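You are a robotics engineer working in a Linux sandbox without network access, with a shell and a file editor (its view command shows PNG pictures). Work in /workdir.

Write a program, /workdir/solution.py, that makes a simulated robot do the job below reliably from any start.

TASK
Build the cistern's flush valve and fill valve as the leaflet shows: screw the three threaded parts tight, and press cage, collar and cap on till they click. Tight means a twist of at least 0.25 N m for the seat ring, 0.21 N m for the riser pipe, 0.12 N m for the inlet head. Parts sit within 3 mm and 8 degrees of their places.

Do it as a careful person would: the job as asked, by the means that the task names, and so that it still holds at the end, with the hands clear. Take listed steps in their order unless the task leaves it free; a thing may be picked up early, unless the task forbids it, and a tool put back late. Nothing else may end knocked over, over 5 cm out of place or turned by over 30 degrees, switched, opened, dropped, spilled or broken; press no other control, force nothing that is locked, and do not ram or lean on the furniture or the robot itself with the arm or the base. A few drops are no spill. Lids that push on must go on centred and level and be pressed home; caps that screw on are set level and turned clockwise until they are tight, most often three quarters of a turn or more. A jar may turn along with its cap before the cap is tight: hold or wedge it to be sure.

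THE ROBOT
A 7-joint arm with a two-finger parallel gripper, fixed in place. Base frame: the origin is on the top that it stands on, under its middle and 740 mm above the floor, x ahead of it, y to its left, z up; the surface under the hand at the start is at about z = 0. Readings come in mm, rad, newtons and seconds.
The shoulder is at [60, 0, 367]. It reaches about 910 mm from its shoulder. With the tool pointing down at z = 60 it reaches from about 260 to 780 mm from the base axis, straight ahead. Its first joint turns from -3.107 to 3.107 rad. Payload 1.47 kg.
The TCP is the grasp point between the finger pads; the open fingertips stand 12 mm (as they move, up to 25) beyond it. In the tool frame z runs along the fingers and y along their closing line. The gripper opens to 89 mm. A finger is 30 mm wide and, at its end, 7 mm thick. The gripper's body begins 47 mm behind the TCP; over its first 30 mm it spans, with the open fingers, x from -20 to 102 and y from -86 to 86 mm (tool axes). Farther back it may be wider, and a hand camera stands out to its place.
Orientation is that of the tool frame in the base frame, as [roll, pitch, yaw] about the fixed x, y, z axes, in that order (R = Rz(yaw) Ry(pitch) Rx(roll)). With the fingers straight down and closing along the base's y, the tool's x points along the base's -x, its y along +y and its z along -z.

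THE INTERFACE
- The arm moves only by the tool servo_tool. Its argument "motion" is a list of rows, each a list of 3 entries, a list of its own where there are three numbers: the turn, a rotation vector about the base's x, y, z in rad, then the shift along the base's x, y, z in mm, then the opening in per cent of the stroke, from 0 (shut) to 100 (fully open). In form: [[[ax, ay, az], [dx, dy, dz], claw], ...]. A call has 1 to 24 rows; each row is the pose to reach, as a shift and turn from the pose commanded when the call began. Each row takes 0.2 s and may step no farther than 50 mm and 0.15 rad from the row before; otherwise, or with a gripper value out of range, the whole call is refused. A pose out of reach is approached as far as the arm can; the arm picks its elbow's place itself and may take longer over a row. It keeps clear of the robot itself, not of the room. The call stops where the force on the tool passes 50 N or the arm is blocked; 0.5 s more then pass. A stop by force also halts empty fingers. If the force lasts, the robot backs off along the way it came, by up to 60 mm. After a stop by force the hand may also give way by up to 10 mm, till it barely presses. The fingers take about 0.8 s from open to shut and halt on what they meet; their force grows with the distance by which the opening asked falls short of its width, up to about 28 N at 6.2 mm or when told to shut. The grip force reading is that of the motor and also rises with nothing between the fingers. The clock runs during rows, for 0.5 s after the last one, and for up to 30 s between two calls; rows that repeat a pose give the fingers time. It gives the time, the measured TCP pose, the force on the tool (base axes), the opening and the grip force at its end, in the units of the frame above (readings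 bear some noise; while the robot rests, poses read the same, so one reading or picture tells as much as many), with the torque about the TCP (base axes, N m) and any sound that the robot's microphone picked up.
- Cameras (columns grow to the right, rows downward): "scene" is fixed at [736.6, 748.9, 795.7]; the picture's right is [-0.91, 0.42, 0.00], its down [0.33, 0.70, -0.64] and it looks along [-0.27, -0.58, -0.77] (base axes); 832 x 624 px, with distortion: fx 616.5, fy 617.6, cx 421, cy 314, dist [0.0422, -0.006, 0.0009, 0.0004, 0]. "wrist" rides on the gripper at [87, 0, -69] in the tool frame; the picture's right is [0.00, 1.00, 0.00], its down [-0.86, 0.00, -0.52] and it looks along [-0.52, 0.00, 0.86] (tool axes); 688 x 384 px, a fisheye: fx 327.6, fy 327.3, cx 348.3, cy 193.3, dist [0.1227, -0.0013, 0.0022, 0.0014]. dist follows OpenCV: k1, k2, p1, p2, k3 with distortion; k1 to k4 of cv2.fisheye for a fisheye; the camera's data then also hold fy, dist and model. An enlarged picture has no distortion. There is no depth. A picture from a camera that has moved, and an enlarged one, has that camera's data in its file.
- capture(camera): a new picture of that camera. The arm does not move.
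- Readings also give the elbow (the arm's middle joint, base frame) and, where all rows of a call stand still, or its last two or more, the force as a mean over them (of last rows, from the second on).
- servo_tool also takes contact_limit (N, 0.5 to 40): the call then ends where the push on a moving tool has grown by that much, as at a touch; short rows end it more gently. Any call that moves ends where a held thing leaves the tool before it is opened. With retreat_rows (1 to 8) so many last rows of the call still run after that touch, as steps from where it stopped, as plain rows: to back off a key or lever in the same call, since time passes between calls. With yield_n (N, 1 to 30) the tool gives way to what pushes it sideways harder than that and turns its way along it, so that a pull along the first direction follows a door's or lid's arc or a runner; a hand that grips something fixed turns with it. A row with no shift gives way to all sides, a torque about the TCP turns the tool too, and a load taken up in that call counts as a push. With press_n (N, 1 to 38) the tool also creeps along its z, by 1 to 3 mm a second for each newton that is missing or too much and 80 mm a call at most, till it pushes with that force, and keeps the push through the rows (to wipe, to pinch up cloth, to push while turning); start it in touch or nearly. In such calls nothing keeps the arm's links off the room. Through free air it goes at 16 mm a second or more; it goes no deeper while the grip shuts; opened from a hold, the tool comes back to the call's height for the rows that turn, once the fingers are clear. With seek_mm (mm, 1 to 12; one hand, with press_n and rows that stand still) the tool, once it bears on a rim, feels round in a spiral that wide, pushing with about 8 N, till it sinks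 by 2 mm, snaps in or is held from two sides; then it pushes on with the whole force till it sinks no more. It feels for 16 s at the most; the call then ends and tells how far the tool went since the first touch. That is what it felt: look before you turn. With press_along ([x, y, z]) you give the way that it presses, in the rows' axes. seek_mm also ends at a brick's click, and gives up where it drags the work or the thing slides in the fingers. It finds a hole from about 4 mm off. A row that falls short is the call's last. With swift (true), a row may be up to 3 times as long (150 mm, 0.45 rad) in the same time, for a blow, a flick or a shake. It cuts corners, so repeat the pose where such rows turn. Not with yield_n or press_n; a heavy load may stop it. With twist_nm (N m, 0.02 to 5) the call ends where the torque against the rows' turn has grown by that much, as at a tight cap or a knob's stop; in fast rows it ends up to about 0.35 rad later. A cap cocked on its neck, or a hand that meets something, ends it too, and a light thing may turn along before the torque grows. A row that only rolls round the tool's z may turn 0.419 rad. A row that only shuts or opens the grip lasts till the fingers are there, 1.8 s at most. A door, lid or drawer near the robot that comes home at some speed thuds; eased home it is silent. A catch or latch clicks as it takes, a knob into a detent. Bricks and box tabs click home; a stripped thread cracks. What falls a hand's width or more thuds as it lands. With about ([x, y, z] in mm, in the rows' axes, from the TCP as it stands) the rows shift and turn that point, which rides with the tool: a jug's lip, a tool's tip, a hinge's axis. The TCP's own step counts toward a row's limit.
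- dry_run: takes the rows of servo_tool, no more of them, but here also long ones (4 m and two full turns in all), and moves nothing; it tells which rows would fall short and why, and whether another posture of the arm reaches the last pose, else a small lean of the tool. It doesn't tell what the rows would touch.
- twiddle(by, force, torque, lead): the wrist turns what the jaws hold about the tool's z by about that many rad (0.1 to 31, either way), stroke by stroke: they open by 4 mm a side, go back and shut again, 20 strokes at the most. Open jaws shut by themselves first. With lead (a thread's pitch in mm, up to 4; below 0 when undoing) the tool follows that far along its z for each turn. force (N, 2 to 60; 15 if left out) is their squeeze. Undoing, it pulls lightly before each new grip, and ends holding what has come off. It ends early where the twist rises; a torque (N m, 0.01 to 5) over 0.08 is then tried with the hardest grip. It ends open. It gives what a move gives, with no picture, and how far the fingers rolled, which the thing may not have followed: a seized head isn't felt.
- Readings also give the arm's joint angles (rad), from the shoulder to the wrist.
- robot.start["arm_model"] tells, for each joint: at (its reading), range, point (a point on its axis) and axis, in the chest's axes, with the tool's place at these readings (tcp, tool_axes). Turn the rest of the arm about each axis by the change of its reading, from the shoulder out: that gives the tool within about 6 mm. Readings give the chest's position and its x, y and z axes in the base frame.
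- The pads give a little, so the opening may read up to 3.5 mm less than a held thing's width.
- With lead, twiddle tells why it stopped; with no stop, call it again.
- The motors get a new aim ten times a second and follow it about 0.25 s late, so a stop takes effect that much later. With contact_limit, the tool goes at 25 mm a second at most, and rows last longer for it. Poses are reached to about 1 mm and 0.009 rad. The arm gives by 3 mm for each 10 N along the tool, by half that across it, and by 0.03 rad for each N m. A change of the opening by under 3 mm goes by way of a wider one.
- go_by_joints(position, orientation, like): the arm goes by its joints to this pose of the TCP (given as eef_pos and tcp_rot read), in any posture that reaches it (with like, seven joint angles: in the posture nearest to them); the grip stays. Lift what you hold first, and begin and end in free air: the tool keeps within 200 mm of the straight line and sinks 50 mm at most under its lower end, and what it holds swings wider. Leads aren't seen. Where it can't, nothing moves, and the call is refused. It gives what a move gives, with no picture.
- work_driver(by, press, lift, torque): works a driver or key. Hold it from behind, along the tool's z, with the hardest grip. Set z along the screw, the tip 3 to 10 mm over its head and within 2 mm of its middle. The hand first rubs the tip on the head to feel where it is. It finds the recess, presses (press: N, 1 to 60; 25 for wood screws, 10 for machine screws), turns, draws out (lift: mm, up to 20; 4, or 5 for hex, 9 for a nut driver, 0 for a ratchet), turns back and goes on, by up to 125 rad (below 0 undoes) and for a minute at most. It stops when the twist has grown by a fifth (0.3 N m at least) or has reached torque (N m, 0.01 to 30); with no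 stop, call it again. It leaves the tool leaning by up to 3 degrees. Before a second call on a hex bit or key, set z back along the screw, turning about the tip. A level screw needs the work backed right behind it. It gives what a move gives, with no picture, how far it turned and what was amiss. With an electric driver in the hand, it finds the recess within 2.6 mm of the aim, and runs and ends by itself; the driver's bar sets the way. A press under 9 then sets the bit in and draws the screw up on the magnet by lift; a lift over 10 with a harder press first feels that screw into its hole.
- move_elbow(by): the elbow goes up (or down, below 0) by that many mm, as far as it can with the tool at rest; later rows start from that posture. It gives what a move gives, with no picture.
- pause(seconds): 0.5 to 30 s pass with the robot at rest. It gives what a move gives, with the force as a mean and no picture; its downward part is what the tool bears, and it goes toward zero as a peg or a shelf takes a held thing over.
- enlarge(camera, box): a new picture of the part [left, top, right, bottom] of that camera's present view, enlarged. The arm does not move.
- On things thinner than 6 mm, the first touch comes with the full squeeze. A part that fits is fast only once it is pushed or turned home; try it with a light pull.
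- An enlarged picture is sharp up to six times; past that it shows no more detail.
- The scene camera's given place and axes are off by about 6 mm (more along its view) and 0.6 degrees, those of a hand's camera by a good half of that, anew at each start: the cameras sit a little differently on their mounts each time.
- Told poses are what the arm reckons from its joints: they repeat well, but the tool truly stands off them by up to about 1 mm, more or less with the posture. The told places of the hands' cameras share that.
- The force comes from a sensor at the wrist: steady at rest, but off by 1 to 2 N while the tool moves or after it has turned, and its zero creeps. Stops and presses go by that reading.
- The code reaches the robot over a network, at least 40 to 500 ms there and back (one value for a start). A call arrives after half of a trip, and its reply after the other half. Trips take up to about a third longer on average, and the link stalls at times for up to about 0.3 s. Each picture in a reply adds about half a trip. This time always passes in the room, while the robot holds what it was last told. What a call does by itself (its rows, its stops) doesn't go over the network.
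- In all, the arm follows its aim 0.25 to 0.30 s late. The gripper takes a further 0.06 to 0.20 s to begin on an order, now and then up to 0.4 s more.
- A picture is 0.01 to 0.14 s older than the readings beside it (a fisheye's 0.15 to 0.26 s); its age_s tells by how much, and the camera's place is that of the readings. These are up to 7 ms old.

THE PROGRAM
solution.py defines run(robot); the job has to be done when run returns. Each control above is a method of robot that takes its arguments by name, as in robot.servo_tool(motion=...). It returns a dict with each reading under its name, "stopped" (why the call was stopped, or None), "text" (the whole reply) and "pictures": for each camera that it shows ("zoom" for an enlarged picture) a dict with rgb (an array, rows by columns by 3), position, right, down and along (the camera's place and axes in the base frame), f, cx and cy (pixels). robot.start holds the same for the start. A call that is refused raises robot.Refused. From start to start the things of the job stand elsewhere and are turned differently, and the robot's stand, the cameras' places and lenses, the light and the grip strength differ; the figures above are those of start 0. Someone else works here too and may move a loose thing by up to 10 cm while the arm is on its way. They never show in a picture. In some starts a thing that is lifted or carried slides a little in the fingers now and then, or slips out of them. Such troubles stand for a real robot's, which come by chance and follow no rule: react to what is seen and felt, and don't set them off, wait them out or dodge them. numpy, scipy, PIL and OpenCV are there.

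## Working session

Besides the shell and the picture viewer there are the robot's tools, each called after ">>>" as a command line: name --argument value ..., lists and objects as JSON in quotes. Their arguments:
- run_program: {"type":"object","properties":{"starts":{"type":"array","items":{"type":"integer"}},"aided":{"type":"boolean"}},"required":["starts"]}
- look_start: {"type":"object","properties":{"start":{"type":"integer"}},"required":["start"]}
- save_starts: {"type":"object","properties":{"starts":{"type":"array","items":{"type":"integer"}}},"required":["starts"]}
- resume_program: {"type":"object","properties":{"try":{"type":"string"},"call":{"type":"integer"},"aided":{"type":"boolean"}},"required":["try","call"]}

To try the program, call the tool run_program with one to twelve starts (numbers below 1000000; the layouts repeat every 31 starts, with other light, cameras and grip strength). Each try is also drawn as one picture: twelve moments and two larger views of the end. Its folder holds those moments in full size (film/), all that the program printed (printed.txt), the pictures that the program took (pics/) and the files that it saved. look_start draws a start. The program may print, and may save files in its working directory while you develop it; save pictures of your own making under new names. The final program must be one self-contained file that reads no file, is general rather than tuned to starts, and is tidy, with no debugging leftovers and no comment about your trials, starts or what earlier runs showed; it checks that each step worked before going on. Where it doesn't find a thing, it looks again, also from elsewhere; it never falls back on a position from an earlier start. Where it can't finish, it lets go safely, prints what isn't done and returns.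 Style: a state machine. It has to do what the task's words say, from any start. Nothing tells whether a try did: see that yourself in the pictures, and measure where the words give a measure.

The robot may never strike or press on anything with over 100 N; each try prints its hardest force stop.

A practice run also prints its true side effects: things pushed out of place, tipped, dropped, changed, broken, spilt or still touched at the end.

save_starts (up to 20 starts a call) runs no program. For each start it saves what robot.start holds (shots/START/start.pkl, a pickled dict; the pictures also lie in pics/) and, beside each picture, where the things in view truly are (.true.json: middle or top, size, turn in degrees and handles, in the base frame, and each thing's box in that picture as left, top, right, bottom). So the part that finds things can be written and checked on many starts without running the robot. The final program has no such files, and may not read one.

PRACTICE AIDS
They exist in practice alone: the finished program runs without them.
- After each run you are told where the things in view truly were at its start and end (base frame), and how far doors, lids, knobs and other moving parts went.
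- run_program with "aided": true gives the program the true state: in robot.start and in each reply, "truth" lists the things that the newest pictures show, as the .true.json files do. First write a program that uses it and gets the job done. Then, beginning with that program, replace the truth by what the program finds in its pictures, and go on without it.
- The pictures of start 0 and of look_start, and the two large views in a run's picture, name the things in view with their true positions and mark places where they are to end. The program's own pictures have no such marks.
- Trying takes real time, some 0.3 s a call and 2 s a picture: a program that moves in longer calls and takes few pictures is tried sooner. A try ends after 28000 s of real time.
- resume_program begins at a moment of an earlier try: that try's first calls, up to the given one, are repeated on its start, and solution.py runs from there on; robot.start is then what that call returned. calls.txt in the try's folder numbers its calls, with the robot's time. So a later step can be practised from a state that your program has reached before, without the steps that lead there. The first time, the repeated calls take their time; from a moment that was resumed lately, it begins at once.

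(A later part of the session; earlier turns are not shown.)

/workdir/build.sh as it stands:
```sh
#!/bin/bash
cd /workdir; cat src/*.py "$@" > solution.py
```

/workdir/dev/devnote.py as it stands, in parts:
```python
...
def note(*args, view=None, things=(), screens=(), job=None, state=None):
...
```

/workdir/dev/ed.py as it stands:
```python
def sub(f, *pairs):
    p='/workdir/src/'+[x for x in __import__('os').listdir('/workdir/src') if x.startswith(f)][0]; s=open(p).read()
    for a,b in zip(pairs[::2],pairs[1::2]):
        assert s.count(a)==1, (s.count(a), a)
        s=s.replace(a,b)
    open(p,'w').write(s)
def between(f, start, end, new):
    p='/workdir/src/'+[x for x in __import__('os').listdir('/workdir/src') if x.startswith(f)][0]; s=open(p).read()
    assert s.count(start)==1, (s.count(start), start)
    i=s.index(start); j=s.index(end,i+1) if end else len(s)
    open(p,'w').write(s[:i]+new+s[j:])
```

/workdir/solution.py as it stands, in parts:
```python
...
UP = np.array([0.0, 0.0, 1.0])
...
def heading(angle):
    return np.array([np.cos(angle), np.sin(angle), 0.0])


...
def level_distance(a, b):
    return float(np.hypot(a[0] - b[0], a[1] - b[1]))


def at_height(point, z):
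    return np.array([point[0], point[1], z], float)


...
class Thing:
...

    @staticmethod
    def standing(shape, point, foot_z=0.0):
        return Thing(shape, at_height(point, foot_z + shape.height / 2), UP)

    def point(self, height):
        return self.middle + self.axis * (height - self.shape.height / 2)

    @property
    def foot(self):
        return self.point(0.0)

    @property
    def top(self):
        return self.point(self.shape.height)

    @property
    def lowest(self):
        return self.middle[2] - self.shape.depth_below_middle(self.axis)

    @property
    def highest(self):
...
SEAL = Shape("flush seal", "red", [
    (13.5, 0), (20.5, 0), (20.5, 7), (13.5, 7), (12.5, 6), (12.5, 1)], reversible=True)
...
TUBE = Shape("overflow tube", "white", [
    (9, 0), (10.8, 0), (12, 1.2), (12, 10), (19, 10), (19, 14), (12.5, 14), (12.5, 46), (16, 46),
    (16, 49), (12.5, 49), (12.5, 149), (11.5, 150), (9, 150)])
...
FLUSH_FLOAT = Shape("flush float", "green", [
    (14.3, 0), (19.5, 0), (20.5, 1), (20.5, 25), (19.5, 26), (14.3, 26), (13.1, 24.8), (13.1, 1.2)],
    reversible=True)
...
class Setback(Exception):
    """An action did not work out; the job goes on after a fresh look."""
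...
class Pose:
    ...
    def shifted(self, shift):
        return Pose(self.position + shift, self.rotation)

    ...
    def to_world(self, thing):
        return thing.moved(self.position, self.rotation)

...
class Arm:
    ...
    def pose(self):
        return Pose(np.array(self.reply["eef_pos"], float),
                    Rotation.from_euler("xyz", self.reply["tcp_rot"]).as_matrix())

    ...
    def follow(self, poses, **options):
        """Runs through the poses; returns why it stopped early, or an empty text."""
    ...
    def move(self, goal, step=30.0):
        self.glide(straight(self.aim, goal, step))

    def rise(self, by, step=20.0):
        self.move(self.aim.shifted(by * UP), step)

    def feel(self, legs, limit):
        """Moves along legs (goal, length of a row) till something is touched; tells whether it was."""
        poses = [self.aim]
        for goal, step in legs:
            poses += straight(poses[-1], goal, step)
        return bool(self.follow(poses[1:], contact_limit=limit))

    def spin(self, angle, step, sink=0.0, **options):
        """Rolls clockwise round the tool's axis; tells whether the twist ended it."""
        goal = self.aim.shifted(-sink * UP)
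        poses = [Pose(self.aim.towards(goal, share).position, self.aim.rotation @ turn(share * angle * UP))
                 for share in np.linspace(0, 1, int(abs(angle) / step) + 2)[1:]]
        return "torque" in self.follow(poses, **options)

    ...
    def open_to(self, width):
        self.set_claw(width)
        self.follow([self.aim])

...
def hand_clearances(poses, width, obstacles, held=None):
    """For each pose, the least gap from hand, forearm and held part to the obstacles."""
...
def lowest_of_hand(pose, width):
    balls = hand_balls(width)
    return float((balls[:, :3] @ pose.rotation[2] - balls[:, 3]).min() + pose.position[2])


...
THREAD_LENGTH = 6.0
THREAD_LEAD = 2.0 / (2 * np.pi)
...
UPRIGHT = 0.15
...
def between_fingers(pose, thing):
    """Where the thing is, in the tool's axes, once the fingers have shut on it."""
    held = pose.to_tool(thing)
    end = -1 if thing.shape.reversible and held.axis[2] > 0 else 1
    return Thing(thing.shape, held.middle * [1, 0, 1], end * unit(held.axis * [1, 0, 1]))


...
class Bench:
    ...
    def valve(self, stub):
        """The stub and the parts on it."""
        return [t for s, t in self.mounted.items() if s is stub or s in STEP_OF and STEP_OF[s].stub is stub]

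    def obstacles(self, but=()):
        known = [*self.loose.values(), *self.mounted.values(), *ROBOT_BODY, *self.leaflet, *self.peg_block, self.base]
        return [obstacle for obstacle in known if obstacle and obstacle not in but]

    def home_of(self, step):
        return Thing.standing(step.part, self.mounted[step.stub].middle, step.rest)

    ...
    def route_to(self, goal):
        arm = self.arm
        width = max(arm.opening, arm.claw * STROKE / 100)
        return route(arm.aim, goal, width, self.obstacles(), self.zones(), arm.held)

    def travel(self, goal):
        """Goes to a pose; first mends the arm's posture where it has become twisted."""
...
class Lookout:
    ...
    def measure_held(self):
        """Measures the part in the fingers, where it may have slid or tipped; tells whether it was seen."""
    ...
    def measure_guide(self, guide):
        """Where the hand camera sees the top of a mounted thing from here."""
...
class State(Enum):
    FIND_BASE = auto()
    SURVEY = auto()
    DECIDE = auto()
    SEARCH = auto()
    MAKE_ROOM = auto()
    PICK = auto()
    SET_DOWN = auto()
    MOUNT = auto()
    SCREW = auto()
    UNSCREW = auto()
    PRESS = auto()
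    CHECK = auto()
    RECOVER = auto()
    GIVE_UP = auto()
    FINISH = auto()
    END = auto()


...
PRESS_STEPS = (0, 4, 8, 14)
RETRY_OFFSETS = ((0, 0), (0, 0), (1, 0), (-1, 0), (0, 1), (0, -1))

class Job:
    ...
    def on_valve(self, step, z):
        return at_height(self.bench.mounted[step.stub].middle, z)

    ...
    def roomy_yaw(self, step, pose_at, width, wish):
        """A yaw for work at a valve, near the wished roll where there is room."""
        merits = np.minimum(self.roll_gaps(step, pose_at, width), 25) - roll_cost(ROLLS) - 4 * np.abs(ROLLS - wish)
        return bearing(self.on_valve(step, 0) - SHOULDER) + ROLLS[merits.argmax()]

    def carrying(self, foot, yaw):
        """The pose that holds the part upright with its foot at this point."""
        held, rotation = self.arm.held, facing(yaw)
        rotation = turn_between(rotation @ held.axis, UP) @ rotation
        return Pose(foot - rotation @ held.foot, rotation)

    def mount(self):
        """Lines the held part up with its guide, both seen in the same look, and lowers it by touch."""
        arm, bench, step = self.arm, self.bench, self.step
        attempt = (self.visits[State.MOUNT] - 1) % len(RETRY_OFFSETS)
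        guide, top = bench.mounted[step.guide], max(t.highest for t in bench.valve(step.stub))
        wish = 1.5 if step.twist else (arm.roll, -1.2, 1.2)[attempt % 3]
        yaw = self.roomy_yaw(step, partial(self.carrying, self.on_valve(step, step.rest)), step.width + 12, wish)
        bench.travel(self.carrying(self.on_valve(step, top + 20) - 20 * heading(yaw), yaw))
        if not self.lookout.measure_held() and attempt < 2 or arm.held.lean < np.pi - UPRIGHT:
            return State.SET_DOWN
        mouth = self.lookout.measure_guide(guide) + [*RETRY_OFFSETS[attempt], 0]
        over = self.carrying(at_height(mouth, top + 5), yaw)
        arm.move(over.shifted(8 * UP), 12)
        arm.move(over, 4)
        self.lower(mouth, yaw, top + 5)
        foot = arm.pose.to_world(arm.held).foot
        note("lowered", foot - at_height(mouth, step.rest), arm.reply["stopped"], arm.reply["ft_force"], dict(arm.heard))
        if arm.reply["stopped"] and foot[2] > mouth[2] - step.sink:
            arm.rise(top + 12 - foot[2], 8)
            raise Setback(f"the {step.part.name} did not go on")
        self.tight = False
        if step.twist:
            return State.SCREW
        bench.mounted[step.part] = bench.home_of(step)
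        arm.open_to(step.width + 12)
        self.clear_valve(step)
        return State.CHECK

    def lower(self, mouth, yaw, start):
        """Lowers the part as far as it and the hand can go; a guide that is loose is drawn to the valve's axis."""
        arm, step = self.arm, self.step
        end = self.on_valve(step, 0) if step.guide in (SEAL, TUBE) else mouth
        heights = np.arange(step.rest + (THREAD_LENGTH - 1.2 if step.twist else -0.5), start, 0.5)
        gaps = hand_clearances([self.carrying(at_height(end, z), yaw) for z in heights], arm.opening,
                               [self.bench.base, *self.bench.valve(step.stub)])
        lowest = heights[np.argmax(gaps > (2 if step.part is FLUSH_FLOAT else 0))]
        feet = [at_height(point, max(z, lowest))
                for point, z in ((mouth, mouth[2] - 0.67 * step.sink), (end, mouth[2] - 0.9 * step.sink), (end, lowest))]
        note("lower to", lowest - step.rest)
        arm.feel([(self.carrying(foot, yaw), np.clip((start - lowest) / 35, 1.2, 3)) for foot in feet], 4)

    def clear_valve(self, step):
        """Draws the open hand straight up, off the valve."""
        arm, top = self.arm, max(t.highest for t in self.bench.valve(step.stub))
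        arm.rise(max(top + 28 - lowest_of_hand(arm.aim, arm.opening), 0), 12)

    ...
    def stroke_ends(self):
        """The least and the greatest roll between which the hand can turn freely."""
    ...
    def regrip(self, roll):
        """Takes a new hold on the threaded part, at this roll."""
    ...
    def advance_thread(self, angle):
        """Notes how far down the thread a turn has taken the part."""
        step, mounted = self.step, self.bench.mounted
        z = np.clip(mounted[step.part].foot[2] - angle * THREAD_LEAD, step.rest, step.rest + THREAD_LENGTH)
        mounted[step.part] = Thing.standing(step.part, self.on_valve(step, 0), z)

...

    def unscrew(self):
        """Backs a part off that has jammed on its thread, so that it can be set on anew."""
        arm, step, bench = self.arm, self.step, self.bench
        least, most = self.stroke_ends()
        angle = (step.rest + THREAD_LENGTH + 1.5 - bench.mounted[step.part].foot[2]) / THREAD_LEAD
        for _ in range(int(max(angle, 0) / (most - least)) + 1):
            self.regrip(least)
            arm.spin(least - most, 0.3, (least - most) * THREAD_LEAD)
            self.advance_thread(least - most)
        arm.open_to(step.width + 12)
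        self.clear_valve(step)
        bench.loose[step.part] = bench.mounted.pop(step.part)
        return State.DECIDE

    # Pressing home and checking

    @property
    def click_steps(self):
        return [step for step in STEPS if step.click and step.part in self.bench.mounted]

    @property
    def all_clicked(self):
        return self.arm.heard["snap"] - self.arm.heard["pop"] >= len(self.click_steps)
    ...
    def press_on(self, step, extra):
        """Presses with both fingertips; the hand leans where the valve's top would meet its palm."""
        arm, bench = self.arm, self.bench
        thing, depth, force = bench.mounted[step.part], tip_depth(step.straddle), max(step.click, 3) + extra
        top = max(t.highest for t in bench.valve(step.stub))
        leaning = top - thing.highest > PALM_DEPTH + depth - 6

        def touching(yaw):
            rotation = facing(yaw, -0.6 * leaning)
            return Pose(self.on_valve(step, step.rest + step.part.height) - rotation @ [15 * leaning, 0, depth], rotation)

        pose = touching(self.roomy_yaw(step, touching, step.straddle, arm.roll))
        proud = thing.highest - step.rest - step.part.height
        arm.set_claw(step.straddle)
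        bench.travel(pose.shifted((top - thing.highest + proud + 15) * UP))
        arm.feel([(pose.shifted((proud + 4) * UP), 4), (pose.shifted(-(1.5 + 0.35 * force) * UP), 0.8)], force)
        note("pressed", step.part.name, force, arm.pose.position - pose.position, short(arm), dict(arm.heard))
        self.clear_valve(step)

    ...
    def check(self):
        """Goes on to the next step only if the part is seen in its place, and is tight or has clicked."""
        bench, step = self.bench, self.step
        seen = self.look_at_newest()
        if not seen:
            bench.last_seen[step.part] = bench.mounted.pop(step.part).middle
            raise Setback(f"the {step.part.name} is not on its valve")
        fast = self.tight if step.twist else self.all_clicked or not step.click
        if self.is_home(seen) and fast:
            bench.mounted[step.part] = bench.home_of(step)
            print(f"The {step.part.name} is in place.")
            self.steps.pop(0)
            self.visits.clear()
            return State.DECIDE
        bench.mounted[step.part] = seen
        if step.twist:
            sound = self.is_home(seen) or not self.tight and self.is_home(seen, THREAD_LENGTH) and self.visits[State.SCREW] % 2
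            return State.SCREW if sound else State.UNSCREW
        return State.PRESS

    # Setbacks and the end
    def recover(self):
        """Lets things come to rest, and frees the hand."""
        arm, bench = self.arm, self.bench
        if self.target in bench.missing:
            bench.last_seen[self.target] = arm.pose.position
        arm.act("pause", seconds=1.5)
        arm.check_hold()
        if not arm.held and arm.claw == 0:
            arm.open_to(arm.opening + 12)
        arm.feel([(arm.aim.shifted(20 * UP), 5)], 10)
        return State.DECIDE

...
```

```bash
cd /workdir/dev && python3 - <<'EOF'
from ed import *
sub('80','RETRY_OFFSETS = ((0, 0), (0, 0), (1, 0), (-1, 0), (0, 1), (0, -1))','WIGGLES = (1.2, 1.8, 2.4)')
between('80','    def mount(self):','    def clear_valve',
'''    def mount(self):
        """Lines the held part up with its guide, both seen in the same look, and lowers it by touch."""
        arm, bench, step = self.arm, self.bench, self.step
        attempt = self.visits[State.MOUNT] - 1
        top = bench.top_of(step.stub)
        wish = 1.5 if step.twist else (arm.roll, -1.2, 1.2)[attempt % 3]
        yaw = self.roomy_yaw(step, partial(self.carrying, self.on_valve(step, step.rest)), step.width + 12, wish)
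        bench.travel(self.carrying(self.on_valve(step, top + 20) - 20 * heading(yaw), yaw))
        if not self.lookout.measure_held() and attempt < 2 or arm.held.lean < np.pi - UPRIGHT or attempt % 4 == 3:
            return State.SET_DOWN
        mouth = self.lookout.measure_guide(bench.mounted[step.guide])
        over = self.carrying(at_height(mouth, top + 5), yaw)
        arm.move(over.shifted(8 * UP), 12)
        arm.move(over, 4)
        if not self.lower(mouth, yaw, top + 5):
            arm.move(over.shifted(8 * UP), 8)
            raise Setback(f"the {step.part.name} did not go on")
        self.tight = False
        if step.twist:
            return State.SCREW
        bench.mounted[step.part] = bench.home_of(step)
        arm.open_to(step.width + 12)
        self.clear_valve(step)
        return State.CHECK

    def lower(self, mouth, yaw, start):
        """Lowers the part as far as it and the hand can go, and wiggles it where it catches; tells whether it went
        on. A guide that is loose is drawn to the valve's axis on the way."""
        arm, step = self.arm, self.step
        end = self.on_valve(step, 0) if step.guide in (SEAL, TUBE) else mouth
        rest = step.rest + (THREAD_LENGTH if step.twist else 0.0)
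        heights = np.arange(rest - (1.2 if step.twist else 0.5), start, 0.5)
        gaps = hand_clearances([self.carrying(at_height(end, z), yaw) for z in heights], arm.opening,
                               [self.bench.base, *self.bench.valve(step.stub)])
        lowest = heights[np.argmax(gaps > (2 if step.part is FLUSH_FLOAT else 0))]
        feet = [at_height(point, max(z, lowest))
                for point, z in ((mouth, mouth[2] - 0.67 * step.sink), (end, mouth[2] - 0.9 * step.sink), (end, lowest))]
        for radius in (*WIGGLES, None):
            ahead = [foot for foot in feet[:-1] if foot[2] < arm.held_foot[2]] + feet[-1:]
            arm.feel([(self.carrying(foot, yaw), np.clip((start - lowest) / 35, 1.2, 3)) for foot in ahead], 3.5)
            note("lowered", arm.held_foot - at_height(mouth, step.rest), lowest - step.rest, bool(arm.reply["stopped"]), arm.reply["ft_force"], dict(arm.heard))
            z = arm.held_foot[2]
            if z < mouth[2] - step.sink or not arm.reply["stopped"] and arm.reply["ft_force"][2] < 2:
                return True
            if radius:
                middle = at_height(ahead[0], z - 1.5)
                arm.follow([self.carrying(middle + radius * heading(angle), yaw + 0.1 * np.sin(2 * angle))
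                            for angle in np.linspace(0, 2 * np.pi, 13)] + [self.carrying(middle, yaw)], contact_limit=5)
        return False

''')
sub('80','''        arm, top = self.arm, max(t.highest for t in self.bench.valve(step.stub))
        arm.rise(max(top + 28 - lowest_of_hand(arm.aim, arm.opening), 0), 12)''','''        arm = self.arm
        arm.rise(max(self.bench.top_of(step.stub) + 28 - lowest_of_hand(arm.aim, arm.opening), 0), 12)''',
'''        top = max(t.highest for t in bench.valve(step.stub))
        leaning''','''        top = bench.top_of(step.stub)
        leaning''',
'''        top = max(t.highest for t in bench.valve(step.stub))
        best = None
        for wish in (None, -1.2, 1.2):
            over = self.on_valve(step, top + 52)
''','''        best, over = None, self.on_valve(step, bench.top_of(step.stub) + 52)
        for wish in (None, -1.2, 1.2):
''')
sub('70','''    def obstacles(self''','''    def top_of(self, stub):
        return max(thing.highest for thing in self.valve(stub))

    def obstacles(self''')
sub('30','''    @property
    def roll(self):''','''    @property
    def held_foot(self):
        return self.pose.to_world(self.held).foot

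    @property
    def roll(self):''')
# take off
between('80','    def unscrew(self):','    # Pressing home',
'''    def take_off(self):
        """Takes a part off again that has jammed, so that it can be set on anew."""
        arm, step, bench = self.arm, self.step, self.bench
        least, most = self.stroke_ends()
        if step.twist:
            angle = (step.rest + THREAD_LENGTH + 1.5 - bench.mounted[step.part].foot[2]) / THREAD_LEAD
            for _ in range(int(max(angle, 0) / (most - least)) + 1):
                self.regrip(least)
                arm.spin(least - most, 0.3, (least - most) * THREAD_LEAD)
                self.advance_thread(least - most)
        self.regrip(np.clip(0, least, most))
        held = between_fingers(arm.pose, bench.mounted[step.part])
        clear = arm.aim.shifted((bench.top_of(step.stub) + 10 - bench.mounted[step.part].lowest) * UP)
        if arm.opening < step.width - 7 or arm.feel([(clear, 3)], 12):
            arm.open_to(step.width + 12)
            self.clear_valve(step)
            raise Setback(f"the {step.part.name} does not come off")
        arm.held, arm.held_width = held, arm.opening
        del bench.mounted[step.part]
        return State.SET_DOWN

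''')
sub('80','UNSCREW = auto()','TAKE_OFF = auto()',
'''            return State.SCREW if sound else State.UNSCREW
        return State.PRESS
''','''            return State.SCREW if sound else State.TAKE_OFF
        return State.PRESS if self.visits[State.PRESS] < len(PRESS_STEPS) * (1 + self.visits[State.TAKE_OFF]) else State.TAKE_OFF
''',
'''            bench.last_seen[self.target] = arm.pose.position
''','''            bench.last_seen[self.target] = arm.pose.position
            if self.target is self.step.part and level_distance(arm.pose.position, self.on_valve(self.step, 0)) < 35:
                bench.mounted[self.target], self.tight = bench.home_of(self.step), False
''',
'"""Lets things come to rest, and frees the hand."""','"""Lets things come to rest and frees the hand; a part that was lost over its valve is looked for there."""')
EOF
cd .. && ./build.sh dev/devnote.py && python3 -m pyflakes solution.py 2>&1 | head; python3 -c "import solution"
```

```text
python3.13: No module named pyflakes
```

>>> run_program --starts '[33,40,48,56]'

```text
start 33: the program ran to its end; ended at 849 s after 564 calls; force stops 0; side effects: none; picture: runs/023_start33/film.png
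truly, at the start (base frame, mm): outlet gasket middle [539.0, -1.0, 4.0], turned 144.0 degrees; flush seal middle [403.0, 134.0, 4.0], turned 54.0 degrees; overflow tube middle [353.0, 51.0, 16.0], turned 169.0 degrees; flush float middle [392.0, 222.0, 13.0], turned 121.0 degrees; inlet washer middle [317.0, 178.0, 4.0], turned -77.0 degrees; fill float middle [183.0, 151.0, 22.0], turned -148.0 degrees; inlet filter middle [237.0, -228.0, 15.0], turned 50.0 degrees; diaphragm middle [302.0, 82.0, 8.0], turned 24.0 degrees; seat ring middle [638.0, 412.0, 14.0], turned -49.0 degrees; guide cage middle [670.0, 267.0, 47.0], turned 102.0 degrees; overflow collar middle [736.0, 203.0, 14.0], turned 175.0 degrees; riser pipe middle [252.0, -108.0, 81.0], turned -124.0 degrees; inlet head middle [160.0, -299.0, 19.0], turned 22.0 degrees; head cap middle [401.0, -143.0, 11.0], turned -80.0 degrees; peg block middle [252.0, -108.0, 20.0], turned -124.0 degrees; leaflet middle [676.0, -138.0, 133.0], turned -123.0 degrees
truly, at the end (base frame, mm): outlet gasket middle [521.0, 123.0, 34.0], turned 156.0 degrees; flush seal middle [519.0, 124.0, 59.0], turned -15.0 degrees; overflow tube middle [520.0, 124.0, 128.0], turned 75.0 degrees; inlet washer middle [438.0, 42.0, 34.0], turned -107.0 degrees; fill float middle [438.0, 43.0, 116.0], turned 163.0 degrees; seat ring middle [520.0, 124.0, 52.0], turned -9.0 degrees; guide cage middle [520.0, 124.0, 103.0], turned 93.0 degrees; overflow collar middle [520.0, 124.0, 207.0], turned 173.0 degrees; riser pipe middle [438.0, 42.0, 105.0], turned -30.0 degrees; inlet head middle [438.0, 42.0, 176.0], turned 170.0 degrees; head cap middle [439.0, 42.0, 198.0], turned -50.0 degrees; peg block middle [251.0, -108.0, 20.0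], turned -124.0 degrees
849 Both valves are built.

start 40: the program ran to its end; ended at 891 s after 591 calls; force stops 0; side effects: none; picture: runs/023_start40/film.png
truly, at the start (base frame, mm): outlet gasket middle [648.0, 107.0, 4.0], turned -136.0 degrees; flush seal middle [566.0, 237.0, 4.0], turned -98.0 degrees; overflow tube middle [386.0, -199.0, 75.0], turned 25.0 degrees; flush float middle [679.0, 237.0, 13.0], turned -55.0 degrees; inlet washer middle [377.0, 244.0, 4.0], turned 51.0 degrees; fill float middle [263.0, 67.0, 22.0], turned 115.0 degrees; inlet filter middle [302.0, -360.0, 8.0], turned 54.0 degrees; diaphragm middle [299.0, -281.0, 8.0], turned 4.0 degrees; seat ring middle [607.0, 330.0, 14.0], turned 45.0 degrees; guide cage middle [544.0, -9.0, 47.0], turned -99.0 degrees; overflow collar middle [752.0, 307.0, 14.0], turned -45.0 degrees; riser pipe middle [308.0, -152.0, 81.0], turned -121.0 degrees; inlet head middle [332.0, 136.0, 19.0], turned 154.0 degrees; head cap middle [81.0, -206.0, 11.0], turned 133.0 degrees; peg block middle [308.0, -152.0, 20.0], turned -121.0 degrees
truly, at the end (base frame, mm): outlet gasket middle [520.0, 123.0, 34.0], turned -131.0 degrees; flush seal middle [520.0, 123.0, 59.0], turned -106.0 degrees; overflow tube middle [520.0, 123.0, 128.0], turned 72.0 degrees; inlet washer middle [439.0, 42.0, 34.0], turned 19.0 degrees; fill float middle [439.0, 42.0, 116.0], turned 102.0 degrees; seat ring middle [520.0, 124.0, 52.0], turned 92.0 degrees; guide cage middle [520.0, 124.0, 103.0], turned -83.0 degrees; overflow collar middle [520.0, 123.0, 207.0], turned -54.0 degrees; riser pipe middle [438.0, 42.0, 105.0], turned -20.0 degrees; inlet head middle [438.0, 42.0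, 176.0], turned -152.0 degrees; head cap middle [438.0, 42.0, 197.0], turned -131.0 degrees; peg block middle [308.0, -152.0, 20.0], turned -121.0 degrees
890 Both valves are built.

start 48: the program ran to its end; ended at 1033 s after 624 calls; force stops 0; side effects: none; picture: runs/023_start48/film.png
truly, at the start (base frame, mm): outlet gasket middle [145.0, 465.0, 4.0], turned 50.0 degrees; flush seal middle [368.0, 681.0, 4.0], turned 153.0 degrees; overflow tube middle [397.0, 241.0, 75.0], turned -50.0 degrees; flush float middle [418.0, 432.0, 13.0], turned -150.0 degrees; inlet washer middle [233.0, 57.0, 4.0], turned -61.0 degrees; fill float middle [88.0, 273.0, 22.0], turned 85.0 degrees; inlet filter middle [446.0, 94.0, 15.0], turned 21.0 degrees; diaphragm middle [155.0, 192.0, 8.0], turned 8.0 degrees; seat ring middle [173.0, 679.0, 14.0], turned 78.0 degrees; guide cage middle [307.0, 602.0, 47.0], turned -85.0 degrees; overflow collar middle [37.0, 497.0, 14.0], turned -136.0 degrees; riser pipe middle [344.0, 111.0, 81.0], turned -54.0 degrees; inlet head middle [433.0, 320.0, 19.0], turned 139.0 degrees; head cap middle [447.0, -25.0, 11.0], turned 165.0 degrees; peg block middle [344.0, 111.0, 20.0], turned -54.0 degrees
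truly, at the end (base frame, mm): outlet gasket middle [280.0, 455.0, 34.0], turned 34.0 degrees; flush seal middle [280.0, 455.0, 59.0], turned 125.0 degrees; overflow tube middle [280.0, 456.0, 128.0], turned -22.0 degrees; inlet washer middle [280.0, 341.0, 34.0], turned 20.0 degrees; fill float middle [279.0, 340.0, 116.0], turned 57.0 degrees; diaphragm middle [100.0, 197.0, 8.0], turned -77.0 degrees; seat ring middle [280.0, 455.0, 52.0], turned 122.0 degrees; guide cage middle [280.0, 455.0, 103.0], turned -88.0 degrees; overflow collar middle [37.0, 497.0, 14.0], turned -136.0 degrees; riser pipe middle [280.0, 340.0, 105.0], turned 52.0 degrees; inlet head middle [280.0, 340.0, 176.0], turned -130.0 degrees; head cap middle [447.0, -25.0, 11.0], turned 165.0 degrees; peg block middle [345.0, 111.0, 20.0], turned -54.0 degrees
86 Setback: there is no place for the inlet washer.
93 Setback: there is no place for the inlet washer.
99 Setback: there is no place for the inlet washer.
141 Setback: there is no place for the flush seal.
149 Setback: there is no place for the flush seal.
155 Setback: there is no place for the flush seal.
160 Setback: there is no place for the flush seal.
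166 Setback: there is no place for the flush seal.
172 Setback: there is no place for the flush seal.
225 Setback: the diaphragm slipped out of the fingers.
914 Setback: the hand cannot get at the diaphragm.
924 Setback: the hand cannot get at the diaphragm.
933 Setback: the hand cannot get at the diaphragm.
942 Setback: the hand cannot get at the diaphragm.
952 Setback: the hand cannot get at the diaphragm.
961 Setback: the hand cannot get at the diaphragm.
970 Setback: the hand cannot get at the diaphragm.
980 Setback: the hand cannot get at the diaphragm.
989 Setback: the hand cannot get at the diaphragm.
998 Setback: the hand cannot get at the diaphragm.
1008 Setback: the hand cannot get at the diaphragm.
1017 Setback: the hand cannot get at the diaphragm.
1027 Setback: the hand cannot get at the diaphragm.
1033 Not done: the diaphragm.
1033 Not done: the overflow collar.
1033 Not done: the head cap.

start 56: the program ran to its end; ended at 859 s after 606 calls; force stops 0; side effects: none; picture: runs/023_start56/film.png
truly, at the start (base frame, mm): outlet gasket middle [743.0, 292.0, 4.0], turned 99.0 degrees; flush seal middle [700.0, 443.0, 4.0], turned -117.0 degrees; overflow tube middle [624.0, 56.0, 75.0], turned -62.0 degrees; flush float middle [485.0, 17.0, 13.0], turned -47.0 degrees; inlet washer middle [282.0, 164.0, 4.0], turned 162.0 degrees; fill float middle [177.0, -258.0, 22.0], turned -23.0 degrees; inlet filter middle [351.0, -16.0, 15.0], turned 169.0 degrees; diaphragm middle [351.0, 111.0, 8.0], turned 153.0 degrees; seat ring middle [405.0, 279.0, 14.0], turned -64.0 degrees; guide cage middle [642.0, 360.0, 47.0], turned -24.0 degrees; overflow collar middle [658.0, 574.0, 14.0], turned -27.0 degrees; riser pipe middle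 [253.0, 11.0, 81.0], turned -142.0 degrees; inlet head middle [390.0, -65.0, 19.0], turned -134.0 degrees; head cap middle [365.0, -139.0, 11.0], turned 92.0 degrees; peg block middle [253.0, 11.0, 20.0], turned -142.0 degrees; leaflet middle [815.0, 26.0, 133.0], turned -129.0 degrees
truly, at the end (base frame, mm): outlet gasket middle [556.0, 230.0, 34.0], turned 101.0 degrees; flush seal middle [556.0, 230.0, 59.0], turned -155.0 degrees; overflow tube middle [556.0, 229.0, 128.0], turned -35.0 degrees; inlet washer middle [474.0, 148.0, 34.0], turned 144.0 degrees; fill float middle [474.0, 149.0, 116.0], turned 60.0 degrees; seat ring middle [555.0, 230.0, 52.0], turned -22.0 degrees; guide cage middle [555.0, 230.0, 103.0], turned -30.0 degrees; overflow collar middle [556.0, 229.0, 207.0], turned -61.0 degrees; riser pipe middle [474.0, 148.0, 105.0], turned -63.0 degrees; inlet head middle [474.0, 148.0, 176.0], turned -60.0 degrees; head cap middle [474.0, 148.0, 197.0], turned 136.0 degrees; peg block middle [253.0, 11.0, 20.0], turned -142.0 degrees
859 Both valves are built.
```

```bash
cd /workdir
for s in 33 40 48 56; do grep "=====" runs/023_start$s/trace.txt | tail -1; done; grep -v " refresh \|DECIDE\|identify scene\|in place" runs/023_start48/trace.txt | cut -c1-170 | sed -n 1,130p
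```

```text
 846.0 ===== FINISH () head cap call 562 real 1091 cpu 119
 887.5 ===== FINISH () head cap call 589 real 1151 cpu 132
1026.9 ===== FINISH diaphragm diaphragm call 622 real 1229 cpu 127
 855.3 ===== FINISH () head cap call 604 real 1051 cpu 89
   0.0 ===== FIND_BASE outlet gasket None call 0 real 0 cpu 1
   0.0 base scene 0.96 ((0.15, 0.00), (0.30, 0.33)) 
   0.0 leaflet 0.78 [605.75 417.22 0] -89.10 
   0.0 stub scene outlet [280.72 452.41 52.43] 0.81  <n001>
   0.0 stub scene inlet [283.06 333.86 50.38] 0.68  <n002>
   8.7 base wrist 1.00 ((0.09, 0.00), (0.35, 0.46)) 
   8.7 stub wrist outlet [274.98 454.94 47.75] 0.67  <n003>
   8.7 stub wrist inlet [276.9 339.75 46.73] 0.66  <n004>
   8.7 mount wrist [-0.03 1.27 -3.17] [0.672 0.246 0.137] ([274.57 454.69 30], [275.38 339.82 30]) 0.83 
  16.5 stub wrist outlet [278.69 458.44 51.99] 0.83  <n005>
  16.5 stub wrist inlet [279.4 342.85 52.31] 0.75  <n006>
  16.5 mount wrist [-0.51 3.68 -1.79] [2.78 0.05 -0.02] ([278.35 455.07 30], [279.06 340.05 30]) 1.05 
  23.1 stub wrist outlet [279.2 456.34 52.04] 0.84  <n007>
  23.1 stub wrist inlet [279.8 341.3 53.93] 0.88  <n008>
  23.1 mount wrist [0.75 1.85 -1.79] [8.46 2.31 -0.65] ([279.07 455.55 30], [279.6 340.47 30]) 1.69 
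  28.8 mount scene [0.16 0.66 -2.23] [1.53 0.68 2.2] ([279.07 455.55 30], [279.6 340.47 30]) 0.37 
  28.8 leaflet 0.79 [602.32 422.81 0] -89.17 
  28.8 ===== SURVEY outlet gasket None call 20 real 40 cpu 7
  31.3 peg block [342.31 114.28 0] 128.66 
  53.5 stub wrist outlet [279.64 455.37 51.55] 0.90  <n023>
  53.5 stub wrist inlet [280.32 340.35 53.58] 0.81  <n024>
  53.5 mount wrist [1.06 2.37 -1.5] [6.73 3.85 -3.67] ([279.23 455.43 30], [279.37 340.38 30]) 1.35 
  61.5 stub wrist inlet [279.99 339.94 53.48] 0.89  <n025>
  61.5 mount wrist [0.84 1.99 -1.71] [8.03 3.08 -3.44] ([279.29 455.5 30], [279.61 340.31 30]) 1.61 
  61.5 ===== PICK outlet gasket inlet washer call 46 real 94 cpu 19
  61.5 grip ([177.83 0.34 28.29 -0.54 0.1 0.17], -0.20, 9.24, True, 39.49, 46, 40.04) 
  70.8 identify wrist riser pipe 0.30 ((riser pipe, 0.50)) [344.73 111.69 81] [0.000 0.000 1.000]  <n026>
  70.8 grip ([179.38 0.33 28.29 -0.54 0.1 0.17], -0.20, 9.24, True, 39.00, 46, 32.04) 
  76.6 identify wrist inlet washer 0.85 ((inlet washer, 0.94)) [233.22 56.89 4] [0.000 0.000 1.000]  <n027>
  76.6 grip ([178.43 0.33 28.29 -0.54 0.1 0.17], -0.20, 9.24, True, 39.82, 46, 32.04) 
  82.7 gripped 30.00 30 28.20 (-0.10, 0.20, 0.10) [-0.010 -0.010 -0.090] 
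  84.3 ===== SET_DOWN outlet gasket inlet washer call 63 real 119 cpu 22
  85.6 in hand [9.19 -0.11 21.37] [-0.210 0.011 -0.978] moved [-0.11 -0.11 -1.43] 0.77  <n028>
Setback: there is no place for the inlet washer.
  85.6 ===== RECOVER outlet gasket inlet washer call 65 real 124 cpu 24
  92.1 ===== SET_DOWN outlet gasket inlet washer call 67 real 131 cpu 24
  93.4 in hand [8.79 -0.2 21.56] [-0.206 0.020 -0.978] moved [-0.402 -0.096 0.192] 0.84  <n029>
Setback: there is no place for the inlet washer.
  93.4 ===== RECOVER outlet gasket inlet washer call 69 real 134 cpu 24
  97.9 ===== SET_DOWN outlet gasket inlet washer call 71 real 140 cpu 24
  99.1 in hand [9.33 0.32 21.56] [-0.208 0.026 -0.978] moved [0.540 0.525 0.005] 0.86  <n030>
Setback: there is no place for the inlet washer.
  99.1 ===== RECOVER outlet gasket inlet washer call 73 real 143 cpu 24
 103.7 ===== SET_DOWN outlet gasket inlet washer call 75 real 149 cpu 24
 104.9 in hand [9.11 0.05 21.74] [-0.207 0.030 -0.978] moved [-0.214 -0.274 0.172] 0.86  <n031>
 112.4 in hand [8.13 0.58 21.95] [-0.210 0.033 -0.977] moved [-0.980 0.529 0.210] 0.88  <n032>
 117.3 set down [119.91 359.54 4.75] [0.032 -0.010 0.999] 0.25 (-1.00, -0.10, 1.60) 
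 120.5 ===== PICK outlet gasket flush seal call 85 real 173 cpu 26
 120.5 grip ([748.69 1.15 28.74 0.52 0.17 -0.3], 0.35, -10.49, False, 9.87, 56, 52.66) 
 127.9 grip ([749.26 1.15 28.74 0.52 0.17 -0.3], 0.35, -10.49, False, 9.90, 56, 44.64) 
 131.7 identify wrist flush seal 0.86 ((flush seal, 0.97)) [367.12 681.07 3.5] [0.000 0.000 1.000]  <n033>
 131.7 grip ([748.81 1.15 28.74 0.52 0.17 -0.3], 0.35, -10.49, False, 9.72, 56, 44.82) 
 138.4 gripped 39.90 40 26.90 (0.60, 0.30, 0.10) [0.475 -0.115 -0.144] 
 140.0 ===== SET_DOWN outlet gasket flush seal call 100 real 194 cpu 27
 141.4 in hand [-9.79 0.45 22.08] [0.349 -0.001 -0.937] moved [0.450 0.453 -0.908] 0.78  <n034>
Setback: there is no place for the flush seal.
 141.4 ===== RECOVER outlet gasket flush seal call 102 real 200 cpu 29
 147.6 ===== SET_DOWN outlet gasket flush seal call 104 real 207 cpu 29
 148.8 in hand [-10.02 0.39 22.1] [0.349 -0.002 -0.937] moved [-0.229 -0.063 0.021] 0.83  <n035>
Setback: there is no place for the flush seal.
 148.8 ===== RECOVER outlet gasket flush seal call 106 real 211 cpu 29
 153.4 ===== SET_DOWN outlet gasket flush seal call 108 real 216 cpu 29
 154.6 in hand [-10.07 -0.05 22.15] [0.348 -0.002 -0.937] moved [-0.045 -0.439 0.047] 0.83  <n036>
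Setback: there is no place for the flush seal.
 154.6 ===== RECOVER outlet gasket flush seal call 110 real 219 cpu 29
 159.1 ===== SET_DOWN outlet gasket flush seal call 112 real 224 cpu 29
 160.4 in hand [-9.99 0.29 21.78] [0.349 -0.003 -0.937] moved [0.081 0.339 -0.366] 0.80  <n037>
Setback: there is no place for the flush seal.
 160.4 ===== RECOVER outlet gasket flush seal call 114 real 228 cpu 30
 165.1 ===== SET_DOWN outlet gasket flush seal call 116 real 233 cpu 30
 166.3 in hand [-9.89 0.31 21.65] [0.349 -0.003 -0.937] moved [0.100 0.021 -0.132] 0.80  <n038>
Setback: there is no place for the flush seal.
 166.3 ===== RECOVER outlet gasket flush seal call 118 real 237 cpu 30
 170.8 ===== SET_DOWN outlet gasket flush seal call 120 real 242 cpu 30
 172.1 in hand [-10.13 0.24 21.83] [0.348 -0.003 -0.938] moved [-0.241 -0.070 0.182] 0.83  <n039>
Setback: there is no place for the flush seal.
 172.1 ===== RECOVER outlet gasket flush seal call 122 real 245 cpu 30
 176.7 ===== SET_DOWN outlet gasket flush seal call 124 real 250 cpu 30
 177.9 in hand [-10.25 0.52 22.18] [0.349 -0.004 -0.937] moved [-0.120 0.281 0.349] 0.82  <n040>
 183.0 in hand [-10.04 0.35 21.9] [0.350 -0.005 -0.937] moved [0.203 -0.173 -0.282] 0.78  <n041>
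 189.5 set down [160.1 580.41 4.57] [-0.003 -0.003 1.000] 0.98 (0.10, 0.00, 0.30) 
 192.7 ===== PICK outlet gasket diaphragm call 134 real 276 cpu 33
 192.7 grip ([218.67 1.1 33.6 -0.77 0.45 0.47], -0.65, 11.09, True, 15.79, 28, 58.37) 
 201.3 identify wrist riser pipe 0.21 ((riser pipe, 0.53)) [344.32 111.38 81] [0.000 0.000 1.000]  <n042>
 201.3 grip ([217.63 1.1 33.6 -0.77 0.45 0.47], -0.65, 11.09, True, 14.42, 28, 51.74) 
 207.8 identify wrist diaphragm 0.81 ((diaphragm, 0.86)) [154.21 192.33 8] [0.000 0.000 1.000]  <n043>
 207.8 grip ([218.11 1.1 33.6 -0.77 0.45 0.47], -0.65, 11.09, True, 15.94, 28, 50.22) 
 214.6 gripped 12.00 12 28.10 (0.10, 1.00, 1.60) [0.357 0.183 0.601] 
 216.4 ===== SET_DOWN outlet gasket diaphragm call 151 real 304 cpu 36
 217.7 in hand [10.43 0.41 24.05] [-0.593 0.002 -0.805] moved [-0.681 0.414 -0.406] 0.86  <n044>
Setback: the diaphragm slipped out of the fingers.
 224.8 ===== RECOVER outlet gasket diaphragm call 156 real 314 cpu 36
 230.2 ===== PICK outlet gasket outlet gasket call 159 real 319 cpu 37
 230.2 grip ([472.8 1.39 22.73 0 0 0], 0.00, 0.00, False, 25.08, 73, -11.20) 
 234.7 grip ([472.79 1.39 22.73 0 0 0], 0.00, 0.00, False, 25.71, 73, -19.20) 
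 238.4 identify wrist outlet gasket 0.87 ((outlet gasket, 0.91)) [144.27 465.12 4] [0.000 0.000 1.000]  <n045>
 238.4 grip ([472.69 1.39 22.73 0 0 0], 0.00, 0.00, False, 25.39, 73, -19.20) 
 245.1 gripped 56.70 57 27.00 (0.30, -0.50, 0.20) [0.426 -0.521 -0.527] 
 246.7 ===== MOUNT outlet gasket outlet gasket call 174 real 336 cpu 38
 250.8 in hand [0.87 0.73 17.16] [-0.005 -0.001 -1.000] moved [0.47 0.73 -1.04] 0.65  <n046>
 250.8 guide [0.272 -0.288 0.054] [0.003 0.002 1.000] 0.76  <n047>
 261.9 lowered [0.31 -0.01 1.03] 0.50 True (-0.20, -0.50, 0.60) {'snap': 0, 'pop': 0} 
 265.2 ===== CHECK outlet gasket outlet gasket call 184 real 361 cpu 40
 266.5 mounted [-0.067 -0.296 0.142] [0.001 0.001 1.000] 0.81 0.73  <n048>
 266.5 ===== PICK inlet washer inlet washer call 186 real 364 cpu 40
 266.5 grip ([365 1.41 26.73 -0 0 0], 0.00, -0.01, False, 51.15, 46, -11.20) 
 271.6 identify wrist inlet washer 0.66 ((inlet washer, 0.81)) [200.02 313.27 4] [0.000 0.000 1.000]  <n049>
 271.6 identify wrist inlet washer 0.81 ((inlet washer, 0.79)) [200.02 313.26 4] [0.000 0.000 1.000]  <n050>
 271.6 grip ([343.13 1.15 25.97 -1.05 0 0], 0.00, 0.00, False, 7.74, 46, 1.16) 
 279.4 identify wrist inlet washer 0.79 ((inlet washer, 0.97)) [199.63 314.07 4] [0.000 0.000 1.000]  <n051>
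 279.4 grip ([343.71 1.15 25.97 -1.05 0 0], 0.00, 0.00, False, 8.04, 46, -7.14) 
 289.8 gripped 29.70 30 28.30 (0.00, 0.40, 0.40) [0.168 -0.469 -0.072] 
 291.4 ===== MOUNT inlet washer inlet washer call 204 real 396 cpu 46
 295.1 in hand [-0.17 0.25 21.28] [-0.008 -0.000 -1.000] moved [-0.010 0.250 -0.617] 0.92  <n052>
 295.1 guide [0.197 -0.052 0.127] [0.000 0.000 1.000] 0.95  <n053>
 305.0 lowered [0.359 0.265 0.519] 0.00 False (0.10, -0.10, 0.10) {'snap': 0, 'pop': 0} 
 307.9 ===== CHECK inlet washer inlet washer call 215 real 416 cpu 47
 309.2 mounted [1.15 0.64 0.71] [-0.021 0.001 1.000] 0.90 0.78  <n054>
 309.2 ===== PICK seat ring seat ring call 217 real 418 cpu 47
 309.2 grip ([687.81 1.41 24.69 0 0 0], 0.00, 0.00, False, 51.22, 71.60, -11.20) 
 316.0 grip ([687.8 1.41 24.69 0 0 0], 0.00, 0.00, False, 50.24, 71.60, -19.20) 
 319.7 identify wrist seat ring 0.60 ((seat ring, 0.74)) [172.72 678.91 14] [0.000 0.000 1.000]  <n055>
 319.7 grip ([688.21 1.41 24.69 0 0 0], 0.00, 0.00, False, 50.05, 71.60, -19.20) 
 327.0 gripped 55.20 55.60 27.60 (0.00, 0.40, 0.30) [-0.020 -0.012 0.113] 
 328.6 ===== MOUNT seat ring seat ring call 232 real 438 cpu 48
 334.1 in hand [-0.33 0.21 9.98] [-0.003 0.004 -1.000] moved [-0.366 0.205 -0.823] 0.74  <n056>
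 334.1 guide [0.454 -0.182 0.020] [0.001 0.002 1.000] 0.77  <n057>
 344.5 lowered [0.03 0.25 7.13] 4.80 True (-0.40, 0.10, -0.20) {'snap': 0, 'pop': 0} 
 344.5 ===== SCREW seat ring seat ring call 240 real 464 cpu 52
 344.5 sector [60 60 60 53 49 53 59 60 54 42 38 41 53 60 60 53 49 53 59] [2 3 4 5 6 7 8 9 10 11 12 13 14 15 16] 
```

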